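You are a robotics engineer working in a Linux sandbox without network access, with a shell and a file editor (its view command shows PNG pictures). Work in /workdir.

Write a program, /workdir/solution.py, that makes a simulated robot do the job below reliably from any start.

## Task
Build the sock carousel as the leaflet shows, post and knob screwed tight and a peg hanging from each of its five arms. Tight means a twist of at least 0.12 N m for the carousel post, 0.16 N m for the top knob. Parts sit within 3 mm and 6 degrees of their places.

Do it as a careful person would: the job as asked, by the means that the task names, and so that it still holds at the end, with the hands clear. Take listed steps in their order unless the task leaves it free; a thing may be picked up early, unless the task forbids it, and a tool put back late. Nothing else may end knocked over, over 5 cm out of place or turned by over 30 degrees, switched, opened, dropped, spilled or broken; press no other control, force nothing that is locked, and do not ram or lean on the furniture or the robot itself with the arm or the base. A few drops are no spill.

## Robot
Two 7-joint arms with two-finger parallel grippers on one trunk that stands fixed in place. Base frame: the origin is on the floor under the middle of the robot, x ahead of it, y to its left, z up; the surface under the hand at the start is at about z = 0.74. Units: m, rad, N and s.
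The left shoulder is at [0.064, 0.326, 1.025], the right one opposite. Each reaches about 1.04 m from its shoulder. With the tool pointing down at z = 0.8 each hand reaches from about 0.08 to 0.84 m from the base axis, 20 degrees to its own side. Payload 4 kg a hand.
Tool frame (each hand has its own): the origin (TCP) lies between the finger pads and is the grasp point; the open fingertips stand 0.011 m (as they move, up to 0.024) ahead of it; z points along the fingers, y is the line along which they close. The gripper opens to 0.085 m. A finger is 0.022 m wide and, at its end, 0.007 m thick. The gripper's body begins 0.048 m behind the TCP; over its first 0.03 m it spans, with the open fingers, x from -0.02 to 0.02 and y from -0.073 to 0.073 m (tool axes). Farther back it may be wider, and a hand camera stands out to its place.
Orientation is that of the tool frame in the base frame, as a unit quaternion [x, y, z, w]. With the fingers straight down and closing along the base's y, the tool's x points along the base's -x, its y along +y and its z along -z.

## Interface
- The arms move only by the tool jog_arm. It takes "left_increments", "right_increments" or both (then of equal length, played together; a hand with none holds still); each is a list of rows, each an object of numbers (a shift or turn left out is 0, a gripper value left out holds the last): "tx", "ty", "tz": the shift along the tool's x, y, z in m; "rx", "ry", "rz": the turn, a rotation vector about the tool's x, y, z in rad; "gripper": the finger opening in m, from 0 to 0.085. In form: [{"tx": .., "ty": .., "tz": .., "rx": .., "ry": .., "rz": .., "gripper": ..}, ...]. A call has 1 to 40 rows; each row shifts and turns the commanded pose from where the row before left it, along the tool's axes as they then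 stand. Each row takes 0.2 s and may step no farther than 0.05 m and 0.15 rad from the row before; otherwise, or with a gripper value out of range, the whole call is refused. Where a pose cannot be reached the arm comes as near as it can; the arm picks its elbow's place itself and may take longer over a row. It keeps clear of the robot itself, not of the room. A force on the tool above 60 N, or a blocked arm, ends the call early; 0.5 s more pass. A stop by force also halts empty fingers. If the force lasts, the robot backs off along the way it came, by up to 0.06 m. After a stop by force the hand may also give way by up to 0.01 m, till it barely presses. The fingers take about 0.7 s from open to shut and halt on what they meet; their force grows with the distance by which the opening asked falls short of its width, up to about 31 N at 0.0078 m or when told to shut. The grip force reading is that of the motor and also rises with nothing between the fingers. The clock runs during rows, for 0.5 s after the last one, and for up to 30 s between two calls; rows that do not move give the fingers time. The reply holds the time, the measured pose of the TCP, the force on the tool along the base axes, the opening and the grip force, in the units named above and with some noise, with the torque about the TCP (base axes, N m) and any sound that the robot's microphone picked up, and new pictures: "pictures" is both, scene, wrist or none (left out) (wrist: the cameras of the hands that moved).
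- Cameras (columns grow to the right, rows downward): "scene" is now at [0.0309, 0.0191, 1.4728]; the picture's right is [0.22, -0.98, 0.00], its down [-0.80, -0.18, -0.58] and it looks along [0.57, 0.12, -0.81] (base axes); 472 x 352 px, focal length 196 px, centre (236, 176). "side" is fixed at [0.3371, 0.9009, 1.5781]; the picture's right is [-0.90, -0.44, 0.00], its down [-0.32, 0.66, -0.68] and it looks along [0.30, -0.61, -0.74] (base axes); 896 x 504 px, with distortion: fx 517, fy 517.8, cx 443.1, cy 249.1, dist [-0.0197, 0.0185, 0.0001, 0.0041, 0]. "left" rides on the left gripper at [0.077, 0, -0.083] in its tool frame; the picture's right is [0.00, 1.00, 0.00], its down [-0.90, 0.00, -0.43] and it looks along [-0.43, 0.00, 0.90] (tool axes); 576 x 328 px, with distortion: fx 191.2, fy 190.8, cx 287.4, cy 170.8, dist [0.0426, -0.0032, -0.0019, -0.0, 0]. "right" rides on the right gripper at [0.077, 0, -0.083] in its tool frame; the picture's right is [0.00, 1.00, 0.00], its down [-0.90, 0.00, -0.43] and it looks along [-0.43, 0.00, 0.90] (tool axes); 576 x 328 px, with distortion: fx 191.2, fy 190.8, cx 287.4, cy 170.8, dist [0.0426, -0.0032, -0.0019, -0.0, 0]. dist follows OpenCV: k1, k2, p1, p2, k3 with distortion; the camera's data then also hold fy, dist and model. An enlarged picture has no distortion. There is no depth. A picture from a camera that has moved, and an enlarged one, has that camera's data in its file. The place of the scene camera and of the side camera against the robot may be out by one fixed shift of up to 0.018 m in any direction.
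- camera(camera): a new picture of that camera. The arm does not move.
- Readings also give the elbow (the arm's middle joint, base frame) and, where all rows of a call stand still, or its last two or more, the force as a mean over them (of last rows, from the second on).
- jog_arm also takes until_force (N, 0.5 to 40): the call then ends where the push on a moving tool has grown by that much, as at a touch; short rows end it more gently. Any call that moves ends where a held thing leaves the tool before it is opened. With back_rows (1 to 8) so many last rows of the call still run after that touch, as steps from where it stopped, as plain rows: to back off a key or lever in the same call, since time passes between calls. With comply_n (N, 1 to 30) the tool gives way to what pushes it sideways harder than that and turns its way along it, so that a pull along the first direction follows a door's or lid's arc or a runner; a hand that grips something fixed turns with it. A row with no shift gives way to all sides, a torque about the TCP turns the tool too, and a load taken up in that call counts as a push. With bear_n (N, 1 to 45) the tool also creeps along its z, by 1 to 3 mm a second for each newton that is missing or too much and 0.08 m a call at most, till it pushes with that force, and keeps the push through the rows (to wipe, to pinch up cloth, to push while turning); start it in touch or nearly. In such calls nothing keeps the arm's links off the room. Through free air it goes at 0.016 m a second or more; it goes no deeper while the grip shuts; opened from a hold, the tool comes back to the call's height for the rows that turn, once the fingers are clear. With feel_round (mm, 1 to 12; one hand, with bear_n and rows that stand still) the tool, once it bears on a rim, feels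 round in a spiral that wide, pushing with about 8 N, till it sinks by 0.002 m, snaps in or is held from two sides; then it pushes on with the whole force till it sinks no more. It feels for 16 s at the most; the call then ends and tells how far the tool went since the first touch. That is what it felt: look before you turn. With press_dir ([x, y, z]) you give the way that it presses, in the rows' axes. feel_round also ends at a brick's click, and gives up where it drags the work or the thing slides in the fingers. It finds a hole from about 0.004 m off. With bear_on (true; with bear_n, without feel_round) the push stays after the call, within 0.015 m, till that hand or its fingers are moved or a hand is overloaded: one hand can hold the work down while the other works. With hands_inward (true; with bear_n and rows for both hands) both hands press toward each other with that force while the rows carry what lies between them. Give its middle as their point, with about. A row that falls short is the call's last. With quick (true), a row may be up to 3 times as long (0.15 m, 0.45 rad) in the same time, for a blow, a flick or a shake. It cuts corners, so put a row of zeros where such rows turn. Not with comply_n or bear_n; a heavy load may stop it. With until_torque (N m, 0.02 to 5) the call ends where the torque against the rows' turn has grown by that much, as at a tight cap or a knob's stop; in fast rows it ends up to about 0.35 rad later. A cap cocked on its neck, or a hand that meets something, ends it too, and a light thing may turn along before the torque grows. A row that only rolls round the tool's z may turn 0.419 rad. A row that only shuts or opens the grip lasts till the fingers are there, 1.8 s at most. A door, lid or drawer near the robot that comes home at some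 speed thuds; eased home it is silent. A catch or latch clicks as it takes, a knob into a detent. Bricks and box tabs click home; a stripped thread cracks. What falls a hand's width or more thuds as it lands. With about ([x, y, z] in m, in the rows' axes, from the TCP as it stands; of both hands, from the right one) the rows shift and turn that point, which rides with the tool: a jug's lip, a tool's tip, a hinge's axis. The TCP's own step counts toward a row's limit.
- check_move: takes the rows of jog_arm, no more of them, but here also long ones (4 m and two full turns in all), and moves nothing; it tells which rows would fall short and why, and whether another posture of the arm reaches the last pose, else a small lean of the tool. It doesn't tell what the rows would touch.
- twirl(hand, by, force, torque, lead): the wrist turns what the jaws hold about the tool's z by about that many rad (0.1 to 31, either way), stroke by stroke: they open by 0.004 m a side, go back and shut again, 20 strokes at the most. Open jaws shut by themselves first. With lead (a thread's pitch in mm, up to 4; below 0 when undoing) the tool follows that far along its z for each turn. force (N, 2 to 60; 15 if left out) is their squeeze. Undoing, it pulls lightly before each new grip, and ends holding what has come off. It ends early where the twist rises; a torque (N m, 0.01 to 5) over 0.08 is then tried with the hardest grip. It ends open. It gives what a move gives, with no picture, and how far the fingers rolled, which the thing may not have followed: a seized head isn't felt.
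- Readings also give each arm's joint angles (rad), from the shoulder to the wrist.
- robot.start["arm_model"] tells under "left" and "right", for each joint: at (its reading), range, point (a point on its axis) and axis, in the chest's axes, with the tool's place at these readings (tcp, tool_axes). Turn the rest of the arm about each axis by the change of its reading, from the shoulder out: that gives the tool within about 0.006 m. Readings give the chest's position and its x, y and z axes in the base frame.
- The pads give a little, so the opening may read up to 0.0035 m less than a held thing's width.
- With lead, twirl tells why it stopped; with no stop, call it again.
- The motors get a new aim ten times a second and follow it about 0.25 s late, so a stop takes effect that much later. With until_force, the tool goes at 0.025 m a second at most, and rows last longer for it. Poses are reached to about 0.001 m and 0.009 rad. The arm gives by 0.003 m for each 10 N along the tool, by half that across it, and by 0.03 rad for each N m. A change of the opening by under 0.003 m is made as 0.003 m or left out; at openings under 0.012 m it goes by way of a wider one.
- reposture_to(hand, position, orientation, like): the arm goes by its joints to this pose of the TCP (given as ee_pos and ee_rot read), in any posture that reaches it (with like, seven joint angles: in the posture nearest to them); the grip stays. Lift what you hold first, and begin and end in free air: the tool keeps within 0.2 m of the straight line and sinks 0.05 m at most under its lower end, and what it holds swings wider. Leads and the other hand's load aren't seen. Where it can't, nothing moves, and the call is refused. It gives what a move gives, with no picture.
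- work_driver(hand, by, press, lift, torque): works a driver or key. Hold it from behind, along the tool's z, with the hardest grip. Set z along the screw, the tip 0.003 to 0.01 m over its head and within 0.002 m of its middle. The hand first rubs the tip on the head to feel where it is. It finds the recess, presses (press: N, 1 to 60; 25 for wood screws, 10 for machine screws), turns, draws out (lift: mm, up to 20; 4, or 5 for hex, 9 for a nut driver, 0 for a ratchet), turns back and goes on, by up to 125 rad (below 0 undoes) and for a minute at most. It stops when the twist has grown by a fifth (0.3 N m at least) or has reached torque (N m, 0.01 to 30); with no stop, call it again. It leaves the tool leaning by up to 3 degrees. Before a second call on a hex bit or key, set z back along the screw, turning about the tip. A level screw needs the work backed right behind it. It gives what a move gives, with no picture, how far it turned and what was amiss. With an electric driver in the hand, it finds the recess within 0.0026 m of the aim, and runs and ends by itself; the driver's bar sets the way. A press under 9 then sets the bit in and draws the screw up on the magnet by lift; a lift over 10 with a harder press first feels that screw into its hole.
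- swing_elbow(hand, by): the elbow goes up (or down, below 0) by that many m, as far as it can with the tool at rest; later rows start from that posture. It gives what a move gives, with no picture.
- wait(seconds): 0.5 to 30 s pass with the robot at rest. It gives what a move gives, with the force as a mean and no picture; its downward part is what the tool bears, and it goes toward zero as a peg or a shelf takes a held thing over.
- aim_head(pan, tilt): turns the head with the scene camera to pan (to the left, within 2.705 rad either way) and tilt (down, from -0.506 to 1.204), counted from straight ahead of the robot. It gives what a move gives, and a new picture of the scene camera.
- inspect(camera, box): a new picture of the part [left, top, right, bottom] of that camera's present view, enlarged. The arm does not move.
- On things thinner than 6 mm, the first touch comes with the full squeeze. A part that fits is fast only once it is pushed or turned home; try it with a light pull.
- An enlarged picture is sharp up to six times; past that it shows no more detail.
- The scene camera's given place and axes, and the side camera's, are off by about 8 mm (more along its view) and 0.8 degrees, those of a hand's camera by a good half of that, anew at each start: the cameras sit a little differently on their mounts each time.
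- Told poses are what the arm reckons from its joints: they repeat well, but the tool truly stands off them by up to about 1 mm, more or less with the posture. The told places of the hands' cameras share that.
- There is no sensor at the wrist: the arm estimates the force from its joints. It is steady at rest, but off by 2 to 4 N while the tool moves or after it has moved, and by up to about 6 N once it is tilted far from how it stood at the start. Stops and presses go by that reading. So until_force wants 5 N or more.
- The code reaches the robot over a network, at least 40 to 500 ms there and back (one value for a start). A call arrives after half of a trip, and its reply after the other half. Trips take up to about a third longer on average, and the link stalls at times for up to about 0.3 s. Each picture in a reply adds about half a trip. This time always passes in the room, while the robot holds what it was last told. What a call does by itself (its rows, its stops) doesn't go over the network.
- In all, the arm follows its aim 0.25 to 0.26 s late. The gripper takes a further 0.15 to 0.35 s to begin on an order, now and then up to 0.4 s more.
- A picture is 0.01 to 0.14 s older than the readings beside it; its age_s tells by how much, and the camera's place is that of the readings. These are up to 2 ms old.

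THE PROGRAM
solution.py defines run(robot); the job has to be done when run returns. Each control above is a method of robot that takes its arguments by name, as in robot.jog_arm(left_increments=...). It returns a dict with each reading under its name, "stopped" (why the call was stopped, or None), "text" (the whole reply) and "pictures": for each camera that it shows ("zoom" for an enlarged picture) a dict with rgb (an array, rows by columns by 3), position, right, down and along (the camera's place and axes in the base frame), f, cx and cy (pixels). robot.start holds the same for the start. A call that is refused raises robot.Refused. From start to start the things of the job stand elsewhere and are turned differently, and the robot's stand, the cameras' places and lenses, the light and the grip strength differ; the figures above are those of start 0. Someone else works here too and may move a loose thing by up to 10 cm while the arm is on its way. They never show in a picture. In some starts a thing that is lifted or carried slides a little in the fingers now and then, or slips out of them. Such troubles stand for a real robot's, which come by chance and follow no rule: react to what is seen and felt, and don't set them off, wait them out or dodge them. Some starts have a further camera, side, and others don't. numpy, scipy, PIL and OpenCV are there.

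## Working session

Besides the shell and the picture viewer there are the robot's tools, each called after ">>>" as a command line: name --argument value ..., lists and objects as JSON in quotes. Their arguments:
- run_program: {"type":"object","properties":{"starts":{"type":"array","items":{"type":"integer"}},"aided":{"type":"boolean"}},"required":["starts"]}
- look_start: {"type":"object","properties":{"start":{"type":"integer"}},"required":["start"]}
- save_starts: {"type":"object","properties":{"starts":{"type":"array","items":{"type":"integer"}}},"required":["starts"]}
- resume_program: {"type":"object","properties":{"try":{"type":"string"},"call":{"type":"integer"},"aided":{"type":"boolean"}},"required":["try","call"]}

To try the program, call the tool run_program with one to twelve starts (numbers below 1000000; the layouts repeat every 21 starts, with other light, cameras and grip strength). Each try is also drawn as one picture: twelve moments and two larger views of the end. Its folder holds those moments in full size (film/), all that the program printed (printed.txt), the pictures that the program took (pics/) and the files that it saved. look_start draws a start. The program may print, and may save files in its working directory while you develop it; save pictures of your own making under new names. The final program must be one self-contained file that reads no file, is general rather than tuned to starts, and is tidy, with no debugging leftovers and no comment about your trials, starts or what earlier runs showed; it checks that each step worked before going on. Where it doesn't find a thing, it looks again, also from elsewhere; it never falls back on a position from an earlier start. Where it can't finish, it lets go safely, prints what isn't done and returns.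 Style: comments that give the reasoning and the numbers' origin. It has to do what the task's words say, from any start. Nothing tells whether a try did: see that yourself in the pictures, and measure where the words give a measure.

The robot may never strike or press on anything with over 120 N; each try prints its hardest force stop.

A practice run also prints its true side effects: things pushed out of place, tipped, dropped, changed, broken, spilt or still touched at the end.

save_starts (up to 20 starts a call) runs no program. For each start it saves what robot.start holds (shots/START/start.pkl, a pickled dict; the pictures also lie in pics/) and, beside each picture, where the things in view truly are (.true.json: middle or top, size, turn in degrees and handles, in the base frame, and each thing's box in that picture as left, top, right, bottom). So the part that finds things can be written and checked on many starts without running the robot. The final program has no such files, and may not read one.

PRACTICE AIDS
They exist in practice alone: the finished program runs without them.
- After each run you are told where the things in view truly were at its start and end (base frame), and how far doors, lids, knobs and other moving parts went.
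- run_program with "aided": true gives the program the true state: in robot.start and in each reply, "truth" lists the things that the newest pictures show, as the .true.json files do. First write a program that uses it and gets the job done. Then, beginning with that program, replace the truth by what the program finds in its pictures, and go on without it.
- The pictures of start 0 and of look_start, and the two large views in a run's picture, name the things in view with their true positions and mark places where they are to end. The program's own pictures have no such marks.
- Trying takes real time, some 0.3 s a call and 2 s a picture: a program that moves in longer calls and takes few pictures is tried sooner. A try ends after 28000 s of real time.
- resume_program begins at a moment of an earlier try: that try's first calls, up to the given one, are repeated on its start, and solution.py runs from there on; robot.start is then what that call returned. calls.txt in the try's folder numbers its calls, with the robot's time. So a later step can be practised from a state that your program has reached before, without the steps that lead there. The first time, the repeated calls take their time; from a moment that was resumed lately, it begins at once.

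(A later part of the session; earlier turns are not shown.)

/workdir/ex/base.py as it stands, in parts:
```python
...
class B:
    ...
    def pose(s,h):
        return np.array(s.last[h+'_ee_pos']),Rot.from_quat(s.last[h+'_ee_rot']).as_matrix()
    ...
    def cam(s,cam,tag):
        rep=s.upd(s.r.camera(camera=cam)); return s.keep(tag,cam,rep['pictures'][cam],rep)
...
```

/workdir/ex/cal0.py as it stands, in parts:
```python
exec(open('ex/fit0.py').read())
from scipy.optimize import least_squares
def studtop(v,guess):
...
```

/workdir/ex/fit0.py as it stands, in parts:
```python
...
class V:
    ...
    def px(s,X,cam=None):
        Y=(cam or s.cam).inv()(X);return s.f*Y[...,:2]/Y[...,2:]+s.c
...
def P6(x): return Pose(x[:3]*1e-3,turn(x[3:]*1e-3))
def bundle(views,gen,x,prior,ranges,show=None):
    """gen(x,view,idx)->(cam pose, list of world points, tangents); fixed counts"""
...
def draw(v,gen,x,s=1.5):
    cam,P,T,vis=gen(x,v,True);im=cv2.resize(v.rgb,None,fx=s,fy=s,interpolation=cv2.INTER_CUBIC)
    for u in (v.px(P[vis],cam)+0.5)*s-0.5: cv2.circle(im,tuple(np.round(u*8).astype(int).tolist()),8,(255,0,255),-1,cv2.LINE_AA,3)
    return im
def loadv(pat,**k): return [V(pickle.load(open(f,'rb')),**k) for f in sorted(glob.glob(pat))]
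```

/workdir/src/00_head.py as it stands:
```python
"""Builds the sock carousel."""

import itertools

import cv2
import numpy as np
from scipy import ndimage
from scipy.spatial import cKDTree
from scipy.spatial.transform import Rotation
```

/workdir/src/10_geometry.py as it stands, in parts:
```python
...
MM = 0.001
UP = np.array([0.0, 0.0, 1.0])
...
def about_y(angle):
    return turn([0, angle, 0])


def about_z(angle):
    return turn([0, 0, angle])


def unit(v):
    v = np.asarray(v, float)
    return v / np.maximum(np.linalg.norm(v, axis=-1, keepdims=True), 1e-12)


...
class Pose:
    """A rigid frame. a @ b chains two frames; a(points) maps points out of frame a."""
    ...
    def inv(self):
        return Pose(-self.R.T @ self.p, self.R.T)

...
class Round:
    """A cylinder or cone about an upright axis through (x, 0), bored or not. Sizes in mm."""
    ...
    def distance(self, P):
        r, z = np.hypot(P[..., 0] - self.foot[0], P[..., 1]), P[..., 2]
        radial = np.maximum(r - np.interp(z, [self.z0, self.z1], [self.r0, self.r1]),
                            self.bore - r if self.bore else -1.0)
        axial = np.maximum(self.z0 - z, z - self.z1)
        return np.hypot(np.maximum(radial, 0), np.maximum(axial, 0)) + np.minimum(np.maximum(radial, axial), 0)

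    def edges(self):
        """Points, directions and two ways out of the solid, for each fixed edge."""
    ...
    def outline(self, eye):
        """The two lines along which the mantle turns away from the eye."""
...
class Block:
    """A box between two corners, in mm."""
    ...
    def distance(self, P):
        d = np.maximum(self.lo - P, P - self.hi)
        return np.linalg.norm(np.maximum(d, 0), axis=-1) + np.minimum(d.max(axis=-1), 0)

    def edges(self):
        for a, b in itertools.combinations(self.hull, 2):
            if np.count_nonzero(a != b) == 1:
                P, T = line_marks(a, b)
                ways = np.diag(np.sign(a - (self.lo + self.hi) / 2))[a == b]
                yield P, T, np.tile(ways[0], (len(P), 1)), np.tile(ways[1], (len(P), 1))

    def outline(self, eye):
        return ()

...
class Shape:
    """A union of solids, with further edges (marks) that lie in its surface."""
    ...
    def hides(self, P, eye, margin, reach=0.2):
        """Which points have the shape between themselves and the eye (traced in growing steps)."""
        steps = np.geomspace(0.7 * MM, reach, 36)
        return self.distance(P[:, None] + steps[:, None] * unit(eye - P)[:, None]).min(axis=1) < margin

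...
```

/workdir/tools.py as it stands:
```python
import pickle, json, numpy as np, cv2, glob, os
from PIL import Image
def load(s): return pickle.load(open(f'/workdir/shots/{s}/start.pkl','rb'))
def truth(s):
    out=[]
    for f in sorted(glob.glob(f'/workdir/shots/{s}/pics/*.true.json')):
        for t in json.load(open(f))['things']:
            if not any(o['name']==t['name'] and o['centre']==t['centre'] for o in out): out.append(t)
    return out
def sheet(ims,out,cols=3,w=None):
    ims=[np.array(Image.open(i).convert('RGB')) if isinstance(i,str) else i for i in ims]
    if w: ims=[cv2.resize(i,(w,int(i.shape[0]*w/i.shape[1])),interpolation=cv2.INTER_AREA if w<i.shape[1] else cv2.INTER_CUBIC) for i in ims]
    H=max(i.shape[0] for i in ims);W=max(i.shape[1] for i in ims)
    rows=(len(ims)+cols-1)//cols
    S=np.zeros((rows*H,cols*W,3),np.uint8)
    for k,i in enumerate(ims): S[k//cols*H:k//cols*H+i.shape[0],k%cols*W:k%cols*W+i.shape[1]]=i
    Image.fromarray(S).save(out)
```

>>> run_program --starts '[2]' --aided true

```text
start 2: the program ran to its end; ended at 388 s after 161 calls; force stops 0; side effects: none; picture: runs/006_start2/film.png
truly, at the start (base frame, m): iron foot middle [0.511, 0.019, 0.761], turned 92.0 degrees; carousel hub middle [0.546, -0.124, 0.752], turned 118.0 degrees; carousel arm middle [0.588, 0.189, 0.747], turned 33.0 degrees; hanging peg middle [0.665, -0.07, 0.749], turned 133.0 degrees; carousel arm middle [0.736, 0.106, 0.747], turned -89.0 degrees; hanging peg middle [0.774, -0.189, 0.749], turned 117.0 degrees; carousel arm middle [0.411, 0.161, 0.747], turned -144.0 degrees; hanging peg middle [0.807, -0.029, 0.749], turned -154.0 degrees; carousel arm middle [0.628, 0.353, 0.759], turned 102.0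 degrees; hanging peg middle [0.485, -0.338, 0.749], turned -110.0 degrees; carousel arm middle [0.668, 0.361, 0.759], turned 102.0 degrees; hanging peg middle [0.382, -0.261, 0.749], turned -167.0 degrees; locking disc middle [0.34, -0.056, 0.745], turned -7.0 degrees; carousel post middle [0.64, 0.022, 0.755], turned -107.0 degrees; top knob middle [0.712, 0.233, 0.752], turned -179.0 degrees; peg rack middle [0.6, -0.255, 0.771], turned -90.0 degrees
truly, at the end (base frame, m): iron foot middle [0.511, 0.019, 0.761], turned 92.0 degrees; carousel hub middle [0.548, -0.124, 0.752], turned 118.0 degrees; carousel arm middle [0.588, 0.189, 0.747], turned 33.0 degrees; hanging peg middle [0.665, -0.07, 0.749], turned 133.0 degrees; carousel arm middle [0.736, 0.106, 0.747], turned -89.0 degrees; hanging peg middle [0.774, -0.189, 0.749], turned 117.0 degrees; carousel arm middle [0.41, 0.161, 0.747], turned -144.0 degrees; hanging peg middle [0.807, -0.029, 0.749], turned -154.0 degrees; carousel arm middle [0.628, 0.353, 0.759], turned 102.0 degrees; hanging peg middle [0.485, -0.338, 0.749], turned -110.0 degrees; carousel arm middle [0.668, 0.361, 0.759], turned 102.0 degrees; hanging peg middle [0.382, -0.261, 0.749], turned -167.0 degrees; locking disc middle [0.34, -0.056, 0.745], turned -7.0 degrees; carousel post middle [0.629, 0.006, 0.755], turned 166.0 degrees; top knob middle [0.712, 0.235, 0.752], turned -179.0 degrees; holder block middle [0.67, -0.14, 0.751], turned -90.0 degrees
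 None F [-0.1, 0.9, 0.2] T [-0.02, -0.14, 0.16] w 0.0852 t 83.4
mv left [0.5  0.1  0.97] err mm [0.1 0.1 0.6] deg 0.17 None F [0.3, -0.1, 0.8] T [-0.03, 0.03, 0.12] w 0.0852 t 84.7
mv left [0.5  0.1  0.93] err mm [-0.1 -0.1 -0.2] deg 0.23 None F [-0.3, -2.6, 1.0] T [0.45, -0.05, 0.08] w 0.0852 t 86.6
grip left 0.085 0.0852 0.0 None
grip left 0.03 0.03 0.1 None
grip left 0.012 0.012 0.0 None
grip left 0.085 0.0852 0.2 None
grip left 0.03 0.0295 0.1 None
grip left 0.012 0.0115 0.1 None
grip left 0.035 0.0348 0.0 None
mv left [0.411  0.161  0.7701] err mm [ 0.2  0.3 -0.2] deg 0.20 None F [-1.8, -1.2, 1.5] T [0.12, -0.25, 0.17] w 0.0348 t 137.2
grip left 0 0.012 36.3 None
mv left [0.411  0.161  0.9201] err mm [-0.3 -0.6  0.5] deg 0.16 None F [-1.9, 0.3, -0.1] T [-0.13, -0.31, 0.22] w 0.012 t 140.8
mv left [0.411  0.161  0.7711] err mm [-0.1  0.4  0. ] deg 0.16 None F [-0.6, -1.1, 0.6] T [0.2, -0.06, 0.15] w 0.012 t 197.2
grip left 0.035 0.0348 0.1 None
grip left 0.055 0.0547 0.1 None
mv left [0.712  0.233  0.7731] err mm [-0.3  0.1  0.2] deg 0.34 None F [-3.0, 1.2, 0.8] T [-0.16, -0.42, 0.16] w 0.0547 t 211.4
grip left 0 0.0319 36.2 None
mv left [0.712  0.233  0.9231] err mm [-0.2 -0.2  0.8] deg 0.32 None F [-1.1, 0.9, -1.1] T [-0.23, -0.1, 0.1] w 0.0319 t 214.9
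mv left [0.712  0.233  0.7741] err mm [-0.2  0.6  0.2] deg 0.28 None F [-1.0, -0.9, 0.1] T [0.23, -0.07, 0.17] w 0.0319 t 253.7
grip left 0.055 0.0552 0.1 None
grip left 0.08 0.0799 0.0 None
mv left [ 0.546  -0.124   0.7672] err mm [ 0.1  0.4 -0.2] deg 0.21 None F [-1.9, 0.2, -0.4] T [0.03, -0.33, 0.13] w 0.0799 t 266.2
grip left 0 0.0581 35.8 None
mv left [ 0.546  -0.124   0.9172] err mm [-0.6  0.3  0.7] deg 0.17 None F [-1.3, -1.4, -0.7] T [0.22, -0.16, 0.16] w 0.0581 t 270.5
mv left [ 0.546  -0.124   0.7682] err mm [ 0.4  0.1 -0.3] deg 0.13 None F [-2.4, -0.5, -1.0] T [-0.01, -0.37, 0.22] w 0.0581 t 311.0
grip left 0.08 0.0809 0.1 None
grip left 0.045 0.0449 0.1 None
mv left [0.64   0.022  0.7689] err mm [ 4.4 -3.  17.4] deg 1.03 None F [-1.2, -0.5, 19.8] T [-0.01, -0.19, 0.01] w 0.0451 t 323.9
grip left 0 0.0149 29.4 None
mv left [0.64   0.022  0.9189] err mm [  0.7   0.3 -82.4] deg 0.12 stopped in row 2 (left hand): the held thing left the tool; the commanded pose is now the measured one F [-1.8, 0.9, 0.9] T [-0.29, -0.21, 0.08] w 0.0 t 328.6
mv left [0.64   0.022  0.7699] err mm [10.8 -2.5 21.7] deg 1.76 None F [4.2, -2.8, 23.8] T [0.15, -0.49, 0.05] w 0.0 t 383.3
grip left 0.045 0.0456 0.0 None
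```

```bash
cd /workdir; d=$(ls -d runs/* | tail -1); cut -c1-200 $d/printed.txt | head -42; python3 -c "
from tools import *
fs=sorted(glob.glob('$d/*.pkl'));print([os.path.basename(f)[:-4] for f in fs])
P=[pickle.load(open(f,'rb')) for f in fs]
sheet([p['pic']['rgb'] for p in P if p['tag'] not in('x','own85','own12','grip85')],'v/a.png',cols=4,w=500)
"
```

```text
x [[-0.1  0.4  0.4  1.6  1.4  2.3  1.4  1.4  1.4  0.7  0.9 -0.5 -0.5 -0.5]
 [-0.3  0.  -0.1  0.2 -0.1 -0.7  0.1  0.   0.  -0.  -0.3 -0.5 -0.4 -0.4]
 [-0.5 -0.6 -1.  -0.7 -1.1 -1.  -0.9 -1.  -1.  -0.9 -0.6 -0.9 -0.8 -0.9]]
y [[ 0.1  0.1  0.1 -0.4 -0.4 -0.4 -0.4 -0.3 -0.3  0.1  0.   0.  -0.6 -0.6]
 [ 0.4  0.3  0.3  1.9  1.8  1.7  1.8  1.7  1.7  0.3  0.4  0.4 -0.6 -0.5]
 [-1.  -0.9 -1.  -0.7 -0.7 -0.7 -0.7 -0.7 -0.7 -0.7 -0.7 -0.7 -0.8 -0.7]]
z [[-0.6 -0.4 -0.4 -0.4 -0.4 -0.4 -0.4 -0.4 -0.4 -0.5 -0.4 -0.3 -0.3 -0.5]
 [-0.5 -0.5 -0.5 -0.5 -0.3 -0.3 -0.3 -0.3 -0.3 -0.4 -0.3 -0.4 -0.4 -0.5]
 [-0.8  0.3  0.2  0.2  1.3  1.2  1.2  1.2  0.1  0.3 -0.7 -0.6 -0.6 -1.7]]
rp [0, 0, 0] [-0.1  0.3  0.1] 1.0999999999999943 [0.969, -0.247, -0.002, 0.0]
rp [0.0005, 0, 0] [0.4 0.6 0.3] 1.0999999999999943 [0.969, -0.247, -0.002, 0.0]
rp [0.0005, 0.0005, 0] [0.4 0.  0.2] 1.1000000000000085 [0.969, -0.247, -0.002, 0.0]
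rp [0, -0.0005, 0] [ 0.  -0.2  0. ] 1.0999999999999943 [0.969, -0.247, -0.002, 0.0]
rp [0, 0, -0.01] [ 0.   0.6 -0. ] 1.2000000000000028 [0.969, -0.247, -0.002, 0.0]
mv left [0.5  0.1  0.97] err mm [ 0.3 -0.1  0.3] deg 0.17 None F [-0.6, -1.9, 1.2] T [0.34, -0.01, 0.01] w 0.0852 t 78.3
mv left [0.5  0.1  0.93] err mm [-0.3  0.1 -0.1] deg 0.23 None F [-1.3, 0.1, 1.2] T [-0.06, -0.25, 0.3] w 0.0852 t 80.2
mv left [0.5  0.1  0.97] err mm [ 0.  -0.3  0.5] deg 0.17 None F [-1.2, -1.2, 0.0] T [0.22, -0.12, 0.09] w 0.0852 t 81.5
mv left [0.5  0.1  0.93] err mm [-0.3  0.  -0.5] deg 0.23 None F [-0.1, 0.9, 0.2] T [-0.02, -0.14, 0.16] w 0.0852 t 83.4
mv left [0.5  0.1  0.97] err mm [0.1 0.1 0.6] deg 0.17 None F [0.3, -0.1, 0.8] T [-0.03, 0.03, 0.12] w 0.0852 t 84.7
mv left [0.5  0.1  0.93] err mm [-0.1 -0.1 -0.2] deg 0.23 None F [-0.3, -2.6, 1.0] T [0.45, -0.05, 0.08] w 0.0852 t 86.6
grip left 0.085 0.0852 0.0 None
grip left 0.03 0.03 0.1 None
grip left 0.012 0.012 0.0 None
grip left 0.085 0.0852 0.2 None
grip left 0.03 0.0295 0.1 None
grip left 0.012 0.0115 0.1 None
grip left 0.035 0.0348 0.0 None
mv left [0.411  0.161  0.7701] err mm [ 0.2  0.3 -0.2] deg 0.20 None F [-1.8, -1.2, 1.5] T [0.12, -0.25, 0.17] w 0.0348 t 137.2
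grip left 0 0.012 36.3 None
mv left [0.411  0.161  0.9201] err mm [-0.3 -0.6  0.5] deg 0.16 None F [-1.9, 0.3, -0.1] T [-0.13, -0.31, 0.22] w 0.012 t 140.8
mv left [0.411  0.161  0.7711] err mm [-0.1  0.4  0. ] deg 0.16 None F [-0.6, -1.1, 0.6] T [0.2, -0.06, 0.15] w 0.012 t 197.2
grip left 0.035 0.0348 0.1 None
grip left 0.055 0.0547 0.1 None
mv left [0.712  0.233  0.7731] err mm [-0.3  0.1  0.2] deg 0.34 None F [-3.0, 1.2, 0.8] T [-0.16, -0.42, 0.16] w 0.0547 t 211.4
grip left 0 0.0319 36.2 None
mv left [0.712  0.233  0.9231] err mm [-0.2 -0.2  0.8] deg 0.32 None F [-1.1, 0.9, -1.1] T [-0.23, -0.1, 0.1] w 0.0319 t 214.9
mv left [0.712  0.233  0.7741] err mm [-0.2  0.6  0.2] deg 0.28 None F [-1.0, -0.9, 0.1] T [0.23, -0.07, 0.17] w 0.0319 t 253.7
grip left 0.055 0.0552 0.1 None
grip left 0.08 0.0799 0.0 None
mv left [ 0.546  -0.124   0.7672] err mm [ 0.1  0.4 -0.2] deg 0.21 None F [-1.9, 0.2, -0.4] T [0.03, -0.33, 0.13] w 0.0799 t 266.2
grip left 0 0.0581 35.8 None
mv left [ 0.546  -0.124   0.9172] err mm [-0.6  0.3  0.7] deg 0.17 None F [-1.3, -1.4, -0.7] T [0.22, -0.16, 0.16] w 0.0581 t 270.5
['000_grip0', '001_own85', '002_own30', '003_own12', '004_grip85', '005_grip30', '006_grip12', '007_x', '008_held', '009_arm_side', '010_arm_end1', '011_arm_end2', '012_arm_under', '013_held', '014_knob_side', '015_knob_under', '016_held', '017_hub_side', '018_hub_under', '019_held', '020_post_side', '021_post_end1', '022_post_end2', '023_post_under']
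```

View /workdir/v/a.png

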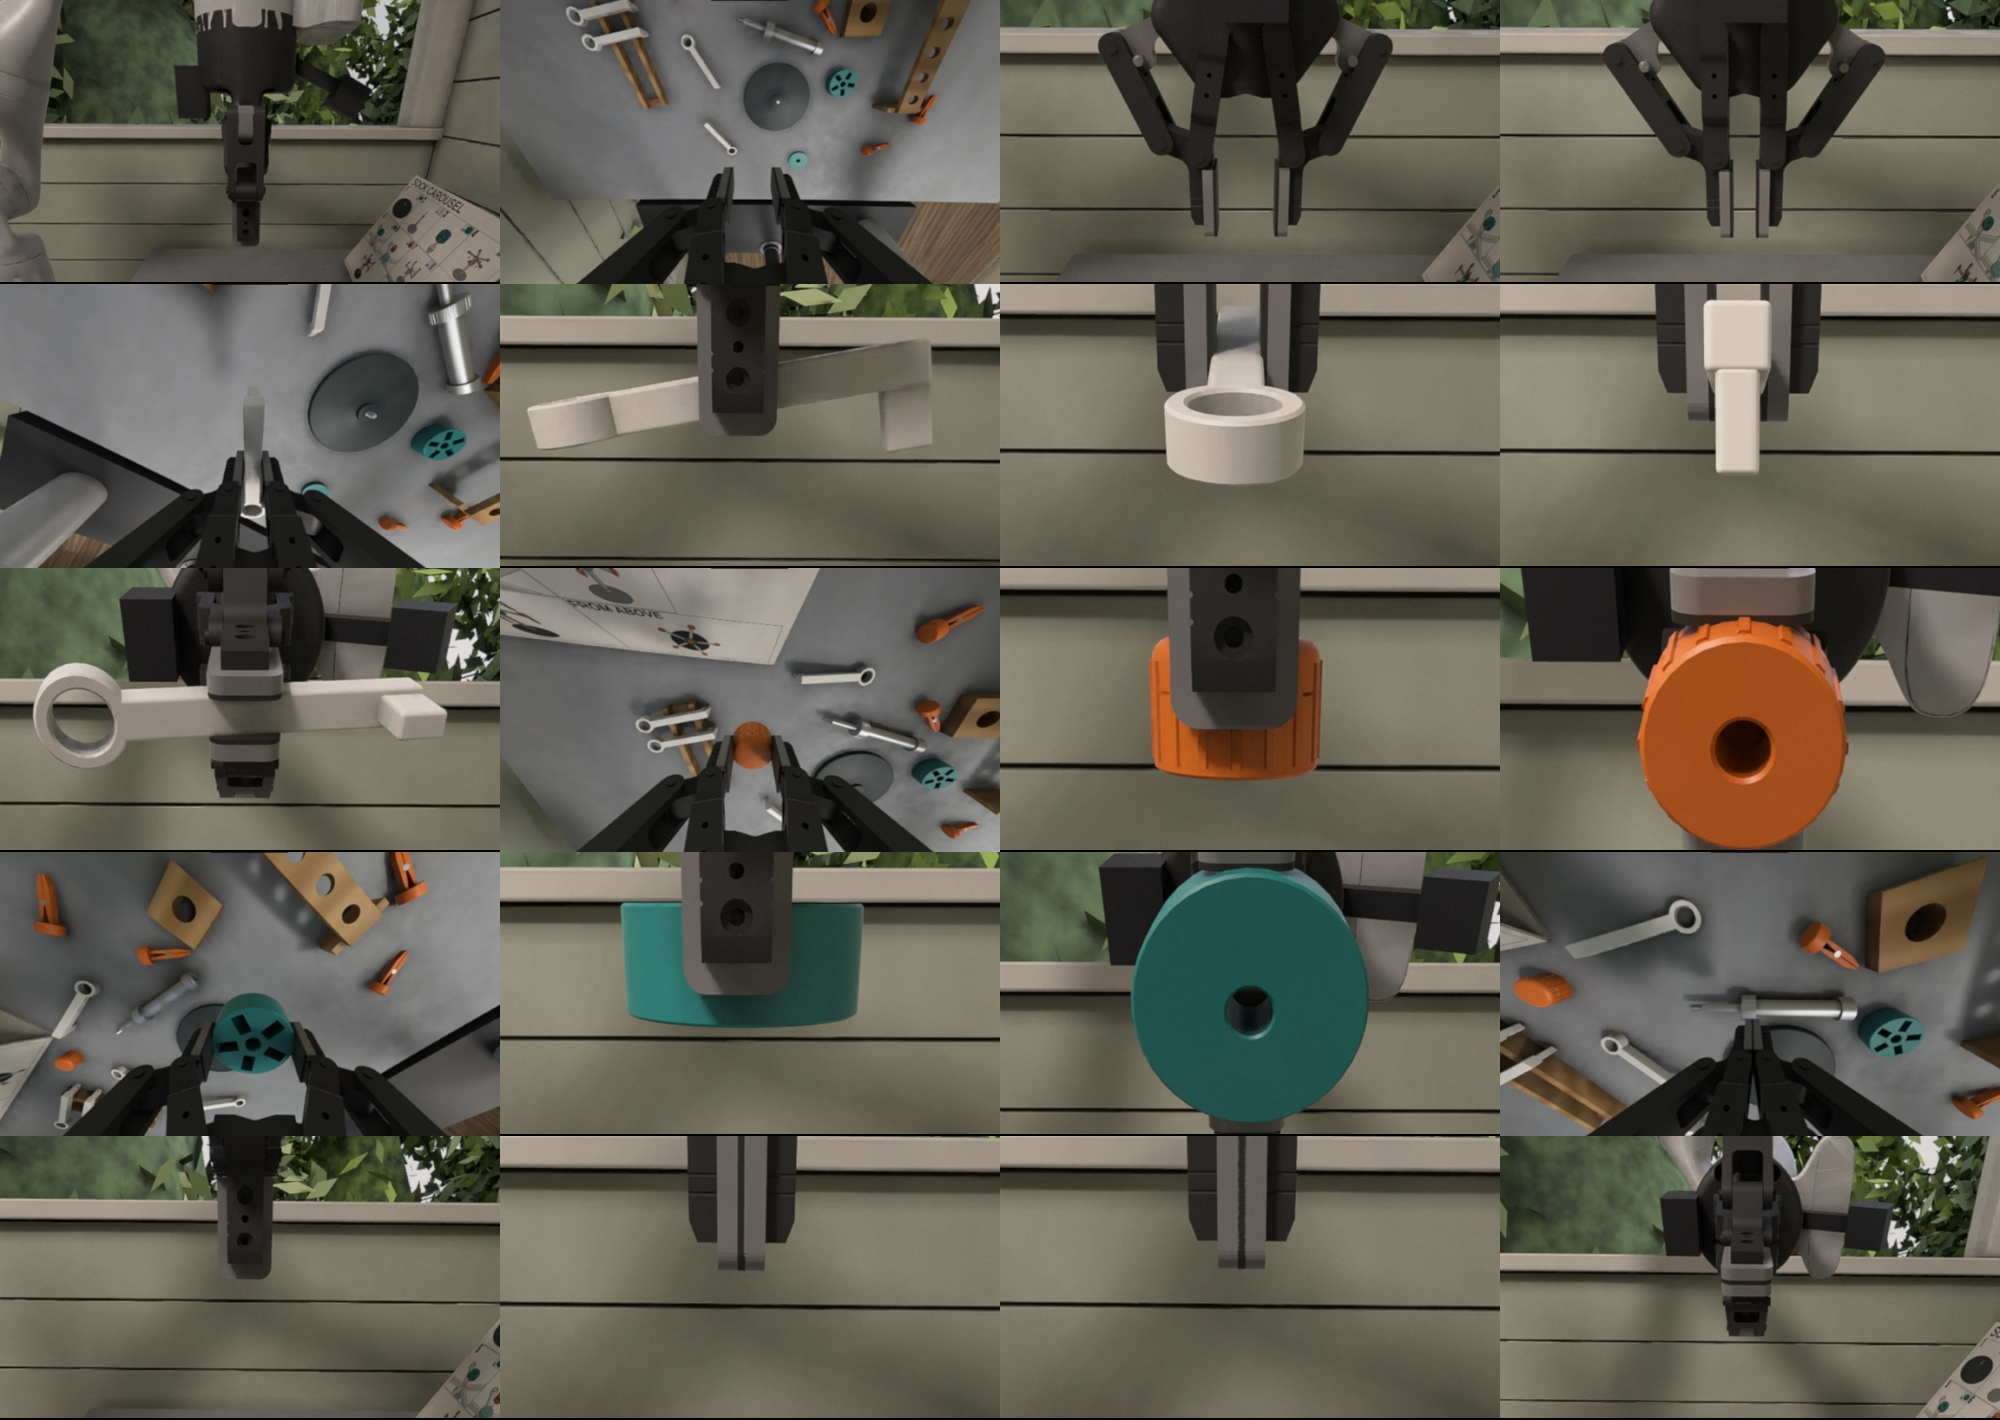

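```bash
cd /workdir; cat > ex/cal2.py <<'E'
exec(open('ex/cal0.py').read().split("if __name__")[0])
MOUNT=Pose([.077,0,-.083],Rotation.from_matrix(np.column_stack([[0,1,0],[-.9026,0,-.4305],[-.4305,0,.9026]])).as_matrix())
for h in('left','right'):
  vs=loadv(f'runs/005_start2/*stud_{h}.pkl');g=np.array([0.511,0.019,0.782])
  m=[studtop(v,g) for v in vs]
  for mode in(0,1):
    if mode:
        for v in vs: v.told=Pose(v.ee.p,v.told.R@MOUNT.R.T)@MOUNT
    def res(x): return np.concatenate([(v.px(g+x[6:9]*1e-3,v.told@P6(x[:6]))-u)*(v.told.inv()(g)[2]/v.f*1e3) for v,(u,sc) in zip(vs,m)])
    r=least_squares(res,np.zeros(9),loss='cauchy',f_scale=0.1);print(h,mode,r.x,'\n  ',r.fun)
# camera place minus ee-derived place, in the base frame
for v in loadv('runs/005_start2/*.pkl')[::2]+loadv('runs/006_start2/*held.pkl'):
    t=Pose(v.ee.p,v.told.R@MOUNT.R.T)@MOUNT; print(v.hand,v.ee.p,(v.told.p-t.p)*1e3,np.array(v.state[v.hand+'_joint angles']))
E
python3 ex/cal2.py
```

```text
left 0 [-2.93  1.05 -5.77  3.09  2.62 -7.33 -0.8   0.39 -0.95] 
   [ 0.66 -0.02  0.03  0.41 -0.2  -0.03  0.09 -0.07 -0.2   0.06  0.    0.   -1.37 -0.6  -0.01  0.26 -0.06  0.01  0.13  0.63  0.   -0.   -1.62 -1.8 ]
left 1 [-2.72  1.28 -5.28  6.26  1.46 -6.16 -0.88  0.71 -1.36] 
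   [ 0.87  0.04  0.14  0.57 -0.29 -0.04  0.01 -0.02 -0.04  0.02 -0.    0.01 -1.47  0.19  0.62  0.25 -0.87 -0.1   0.   -0.    0.   -0.01 -1.74 -0.06]
right 0 [ 3.11  4.97 -4.62  4.44  1.41 -7.11  0.7   0.6  -0.19] 
   [-0.02  0.03 -0.05 -0.12 -0.02  0.03 -0.16 -0.05  0.02  0.   -0.01 -0.02  0.07 -0.08 -0.02  0.05  0.14  0.13 -0.02 -0.08  0.01  0.01  0.13  0.09]
right 1 [ 3.06  5.03 -4.42  4.28  1.82 -6.54  0.02  0.2  -0.11] 
   [ 0.03 -0.01  0.03 -0.   -0.01  0.04  0.01 -0.13 -0.05  0.11  0.01  0.    0.13 -0.22  0.17 -0.   -0.02 -0.05 -0.07  0.07 -0.01  0.   -0.08  0.  ]
left [0.54 0.03 0.86] [ 0.22  0.01 -1.11] [-2.38 -0.81 -2.69  1.31 -0.36  1.11  2.53]
left [0.49 0.03 0.86] [-0.   -0.22 -0.94] [-2.06 -0.87 -2.17  1.49 -0.75  1.19  0.61]
left [ 0.51 -0.01  0.86] [ 0.3  -0.45 -1.1 ] [-1.98 -1.11 -1.81  1.3  -1.06  1.48 -1.54]
left [0.46 0.05 0.84] [-0.09 -0.16 -1.22] [-2.11 -0.58 -2.46  2.18 -1.68  0.4   1.66]
left [0.52 0.07 0.86] [-0.02 -0.33 -1.39] [-2.51 -0.93 -2.33  1.38 -1.    1.52  0.95]
left [ 0.5  -0.04  0.91] [ 0.26 -0.1  -1.17] [-2.11 -0.84 -2.37  1.21 -0.57  1.3   1.51]
left [0.6  0.32 0.87] [ 0.14 -0.39 -1.26] [-2.54 -1.03 -1.88  1.38 -0.91  1.39  0.52]
left [0.43 0.2  0.88] [ 0.03 -0.23 -1.21] [-2.17 -0.78 -1.97  1.76 -0.68  1.3   1.42]
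left [0.69 0.2  0.82] [-0.04 -0.13 -1.23] [-2.81 -1.37 -1.95  0.3  -1.05  1.87  0.09]
right [0.51 0.05 0.86] [ 0.59  0.53 -0.26] [-2.01 -1.07 -1.98  1.2  -0.95  1.43 -1.69]
right [0.49 0.   0.86] [ 0.55  0.25 -0.29] [-2.11 -0.84 -2.37  1.4  -0.61  1.15  0.42]
right [0.54 0.01 0.86] [ 0.93  0.29 -0.25] [-2.31 -0.85 -2.64  1.22 -0.41  1.16  2.49]
right [ 0.46 -0.02  0.84] [ 0.82  0.37 -0.4 ] [-2.04 -0.61 -2.49  2.11 -1.6   0.34  1.47]
right [0.47 0.04 0.86] [ 0.68  0.39 -0.36] [-1.72 -1.11 -2.04  1.22 -0.45  1.27  0.08]
right [ 0.56 -0.02  0.9 ] [ 0.46  0.53 -0.35] [-2.18 -0.99 -2.04  1.11 -0.85  1.47 -0.62]
right [ 0.48 -0.14  0.86] [ 0.32  0.32 -0.1 ] [-2.19 -0.76 -2.17  1.71 -0.71  1.06  0.56]
right [0.58 0.01 0.82] [ 0.5   0.51 -0.19] [-2.31 -1.26 -2.    0.76 -1.02  1.7  -0.11]
right [ 0.48 -0.42  0.86] [ 0.96 -0.04 -0.37] [-2.78 -0.81 -2.18  1.65 -0.56  1.17  1.99]
right [ 0.29 -0.08  0.8 ] [ 0.91  0.41 -0.37] [-1.61 -1.29 -1.67  1.77 -0.97  1.6   0.75]
left [0.41 0.16 0.92] [ 0.08 -0.28 -1.91] [ 0.03  0.4  -0.56  1.87  0.26  0.94 -1.33]
left [0.71 0.23 0.92] [ 0.02 -0.05 -1.4 ] [ 0.07  0.98 -0.26  0.7   0.22  1.48 -0.24]
left [ 0.55 -0.12  0.92] [ 0.19 -0.19 -1.31] [ 0.67  1.   -0.27  0.67  0.22  1.49  0.06]
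left [0.64 0.02 0.84] [ 0.06 -0.16 -1.14] [ 0.39  1.04 -0.28  0.87  0.25  1.26 -0.31]
```

```bash
cd /workdir; cat > ex/dims.py <<'E'
exec(open('ex/fit0.py').read())
import sys
CAL={'right':P6(np.array([3.11,4.97,-4.62,4.44,1.41,-7.11])),'left':P6(np.array([-2.93,1.05,-5.77,3.09,2.62,-7.33]))}
def rect(c,a,r0,r1,w,z):
    R=about_z(a);C=[R@np.array([r*MM,s*w/2*MM,z*MM]) for r,s in((r0,-1),(r1,-1),(r1,1),(r0,1))]
    return [lm(C[i],C[(i+1)%4],8) for i in range(4)]
def lm(a,b,n):
    a,b=np.asarray(a,float),np.asarray(b,float);return a+np.outer((np.arange(n)+.5)/n,b-a),np.tile(unit(b-a),(n,1))
line_marks=lambda a,b,spacing=0: lm(a,b,14)
def circle_marks(centre,radius):
    a=np.arange(60)*2*np.pi/60;out=np.column_stack([np.cos(a),np.sin(a),0*a]);return centre+radius*out,np.cross(UP,out)
def run(views,build,dims,poses,shared=True,ranges=(25,18,12,8,5,3,3,2,2),pp=(5,5,5,100,100,100),dp=1.0):
    names=list(dims);nd=len(names);npz=1 if shared else len(views)
    x=np.r_[[dims[n] for n in names],np.zeros(6*npz)];prior=np.r_[[1e-3 if n.startswith('_') else dp for n in names],list(pp)*npz]
    def gen(x,v,vis):
        k=0 if shared else views.index(v);d=x[nd+6*k:nd+6*k+6];pose=poses[k]@P6(d);cam=v.told@CAL[v.hand]
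        solids,marks=build(**{n.lstrip('_'):a for n,a in zip(names,x)});eye=pose.inv()(cam.p)
        P,T,o1,o2=map(np.vstack,zip(*[e for s in solids for e in s.edges()]));n0=len(P)
        P,T=map(np.vstack,zip((P,T),*marks,*[l for s in solids for l in s.outline(eye)]));ok=None
        if vis:
            S=Shape(solids);ok=~S.hides(P,eye,-0.12*MM);ok[:n0]&=np.minimum(S.distance(P[:n0]+.3*MM*o1),S.distance(P[:n0]+.3*MM*o2))>.1*MM
        return cam,pose(P),T@pose.R.T,ok
    p0=prior.copy();p0[:nd]=1e-3
    x,sd,rms,inl=bundle(views,gen,x,p0,ranges)
    x,sd,rms,inl=bundle(views,gen,x,prior,(8,6,4,3,2,2,2))
    print({n:(round(float(a),2),round(float(s),2)) for n,a,s in zip(names,x,sd)},x[nd:].reshape(-1,6),'rms',rms,inl)
    return [draw(v,gen,x,1) for v in views]
ims=[]
D='runs/005_start2/'
def hub(r,h,c,bore,bc,r0,r1,w): return [Round(0,h-c,r),Round(h-c,h,r,r-c)],[circle_marks(h*MM*UP,(bore+bc)*MM),circle_marks((h-bc)*MM*UP,bore*MM)]+[m for k in range(5) for m in rect(0,k*2*np.pi/5,r0,r1,w,h)]
ims+=run(loadv(D+'*_hub.pkl'),hub,dict(r=29,h=25,c=.8,bore=5.3,bc=.6,r0=11,r1=25,w=8),[Pose([.5467,-.1234,.7398],about_z(np.radians(118)))],pp=(5,5,.3,1,1,100))
def disc(r,h,c,bore,bc): return [Round(0,h-c,r),Round(h-c,h,r,r-c)],[circle_marks(h*MM*UP,(bore+bc)*MM),circle_marks((h-bc)*MM*UP,bore*MM)]
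ims+=run(loadv(D+'*_disc.pkl'),disc,dict(r=26,h=10,c=.8,bore=5.3,bc=.6),[Pose([.3407,-.0554,.7398])],pp=(5,5,.3,1,1,1))
def foot(r,h,rb,hb,rs,hs,c): return [Round(0,h,r),Round(h,hb,rb),Round(hb,hs-c,rs),Round(hs-c,hs,rs,rs-c)],[circle_marks(hb*MM*UP,rs*MM)]
ims+=run(loadv(D+'*stud_right.pkl')+loadv(D+'*_post.pkl'),foot,dict(r=80,h=12,rb=15,hb=26,rs=4,hs=42,c=1),[Pose([.5117,.0196,.7398])],pp=(1,1,.01,1,1,1),dp=3)[-5:]
def peg(r,h,L,w,t,lt,wt): return [Round(-h,0,r),Block((-w/2,w/2),(-t/2,t/2),(lt-L,-h)),Block((-wt/2,wt/2),(-t/2,t/2),(-L,lt-L))],[]
ax=np.array([np.cos(np.radians(-20))*np.sin(np.radians(80)),np.sin(np.radians(-20))*np.sin(np.radians(80)),np.cos(np.radians(80))])
for yaw in (160,):
    Rp=about_z(np.radians(yaw))@about_y(np.radians(80))@about_z(np.pi/2)
    ims+=run(loadv(D+'*_peg.pkl'),peg,dict(r=13,h=14,L=69,w=13,t=8,lt=15,wt=6),[Pose(np.array([.4857,-.3374,.749])+0.0345*Rp[:,2],Rp)],dp=2)
sheet(ims,'v/a.png',cols=3)
E
python3 ex/dims.py
```

```text
{'r': (28.72, 0.02), 'h': (24.48, 0.25), 'c': (0.03, 0.03), 'bore': (5.53, 0.02), 'bc': (-0.01, 0.03), 'r0': (10.64, 0.03), 'r1': (25.18, 0.03), 'w': (8.52, 0.05)} [[-0.54  0.23  0.38 -0.17  0.36 -0.89]] rms 0.244449437148667 0.44452210750097537
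{'r': (26.72, 0.02), 'h': (10.06, 0.28), 'c': (0.69, 0.04), 'bore': (5.52, 0.03), 'bc': (0.71, 0.04)} [[ 0.37 -0.53  0.32  0.17 -0.06 -0.  ]] rms 0.21060324821684 0.4912367130656163
{'r': (79.44, 0.12), 'h': (9.56, 0.16), 'rb': (13.89, 0.01), 'hb': (28.52, 0.05), 'rs': (4.04, 0.01), 'hs': (41.94, 0.03), 'c': (1.03, 0.01)} [[ 0.05  0.09 -0.    2.28 -1.26  0.  ]] rms 0.3044207793792555 0.2761808080847576<string>:44: RuntimeWarning: divide by zero encountered in divide
<string>:44: RuntimeWarning: invalid value encountered in divide
Traceback (most recent call last):
  File "/workdir/ex/dims.py", line 40, in <module>
    ims+=run(loadv(D+'*_peg.pkl'),peg,dict(r=13,h=14,L=69,w=13,t=8,lt=15,wt=6),[Pose(np.array([.4857,-.3374,.749])+0.0345*Rp[:,2],Rp)],dp=2)
         ~~~^^^^^^^^^^^^^^^^^^^^^^^^^^^^^^^^^^^^^^^^^^^^^^^^^^^^^^^^^^^^^^^^^^^^^^^^^^^^^^^^^^^^^^^^^^^^^^^^^^^^^^^^^^^^^^^^^^^^^^^^^^^^^^^^
  File "/workdir/ex/dims.py", line 24, in run
    x,sd,rms,inl=bundle(views,gen,x,p0,ranges)
                 ~~~~~~^^^^^^^^^^^^^^^^^^^^^^^
  File "<string>", line 31, in bundle
  File "/workdir/ex/dims.py", line 21, in gen
    S=Shape(solids);ok=~S.hides(P,eye,-0.12*MM);ok[:n0]&=np.minimum(S.distance(P[:n0]+.3*MM*o1),S.distance(P[:n0]+.3*MM*o2))>.1*MM
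  File "<string>", line 182, in __init__
  File "<string>", line 136, in skin
ValueError: cannot convert float NaN to integer
```

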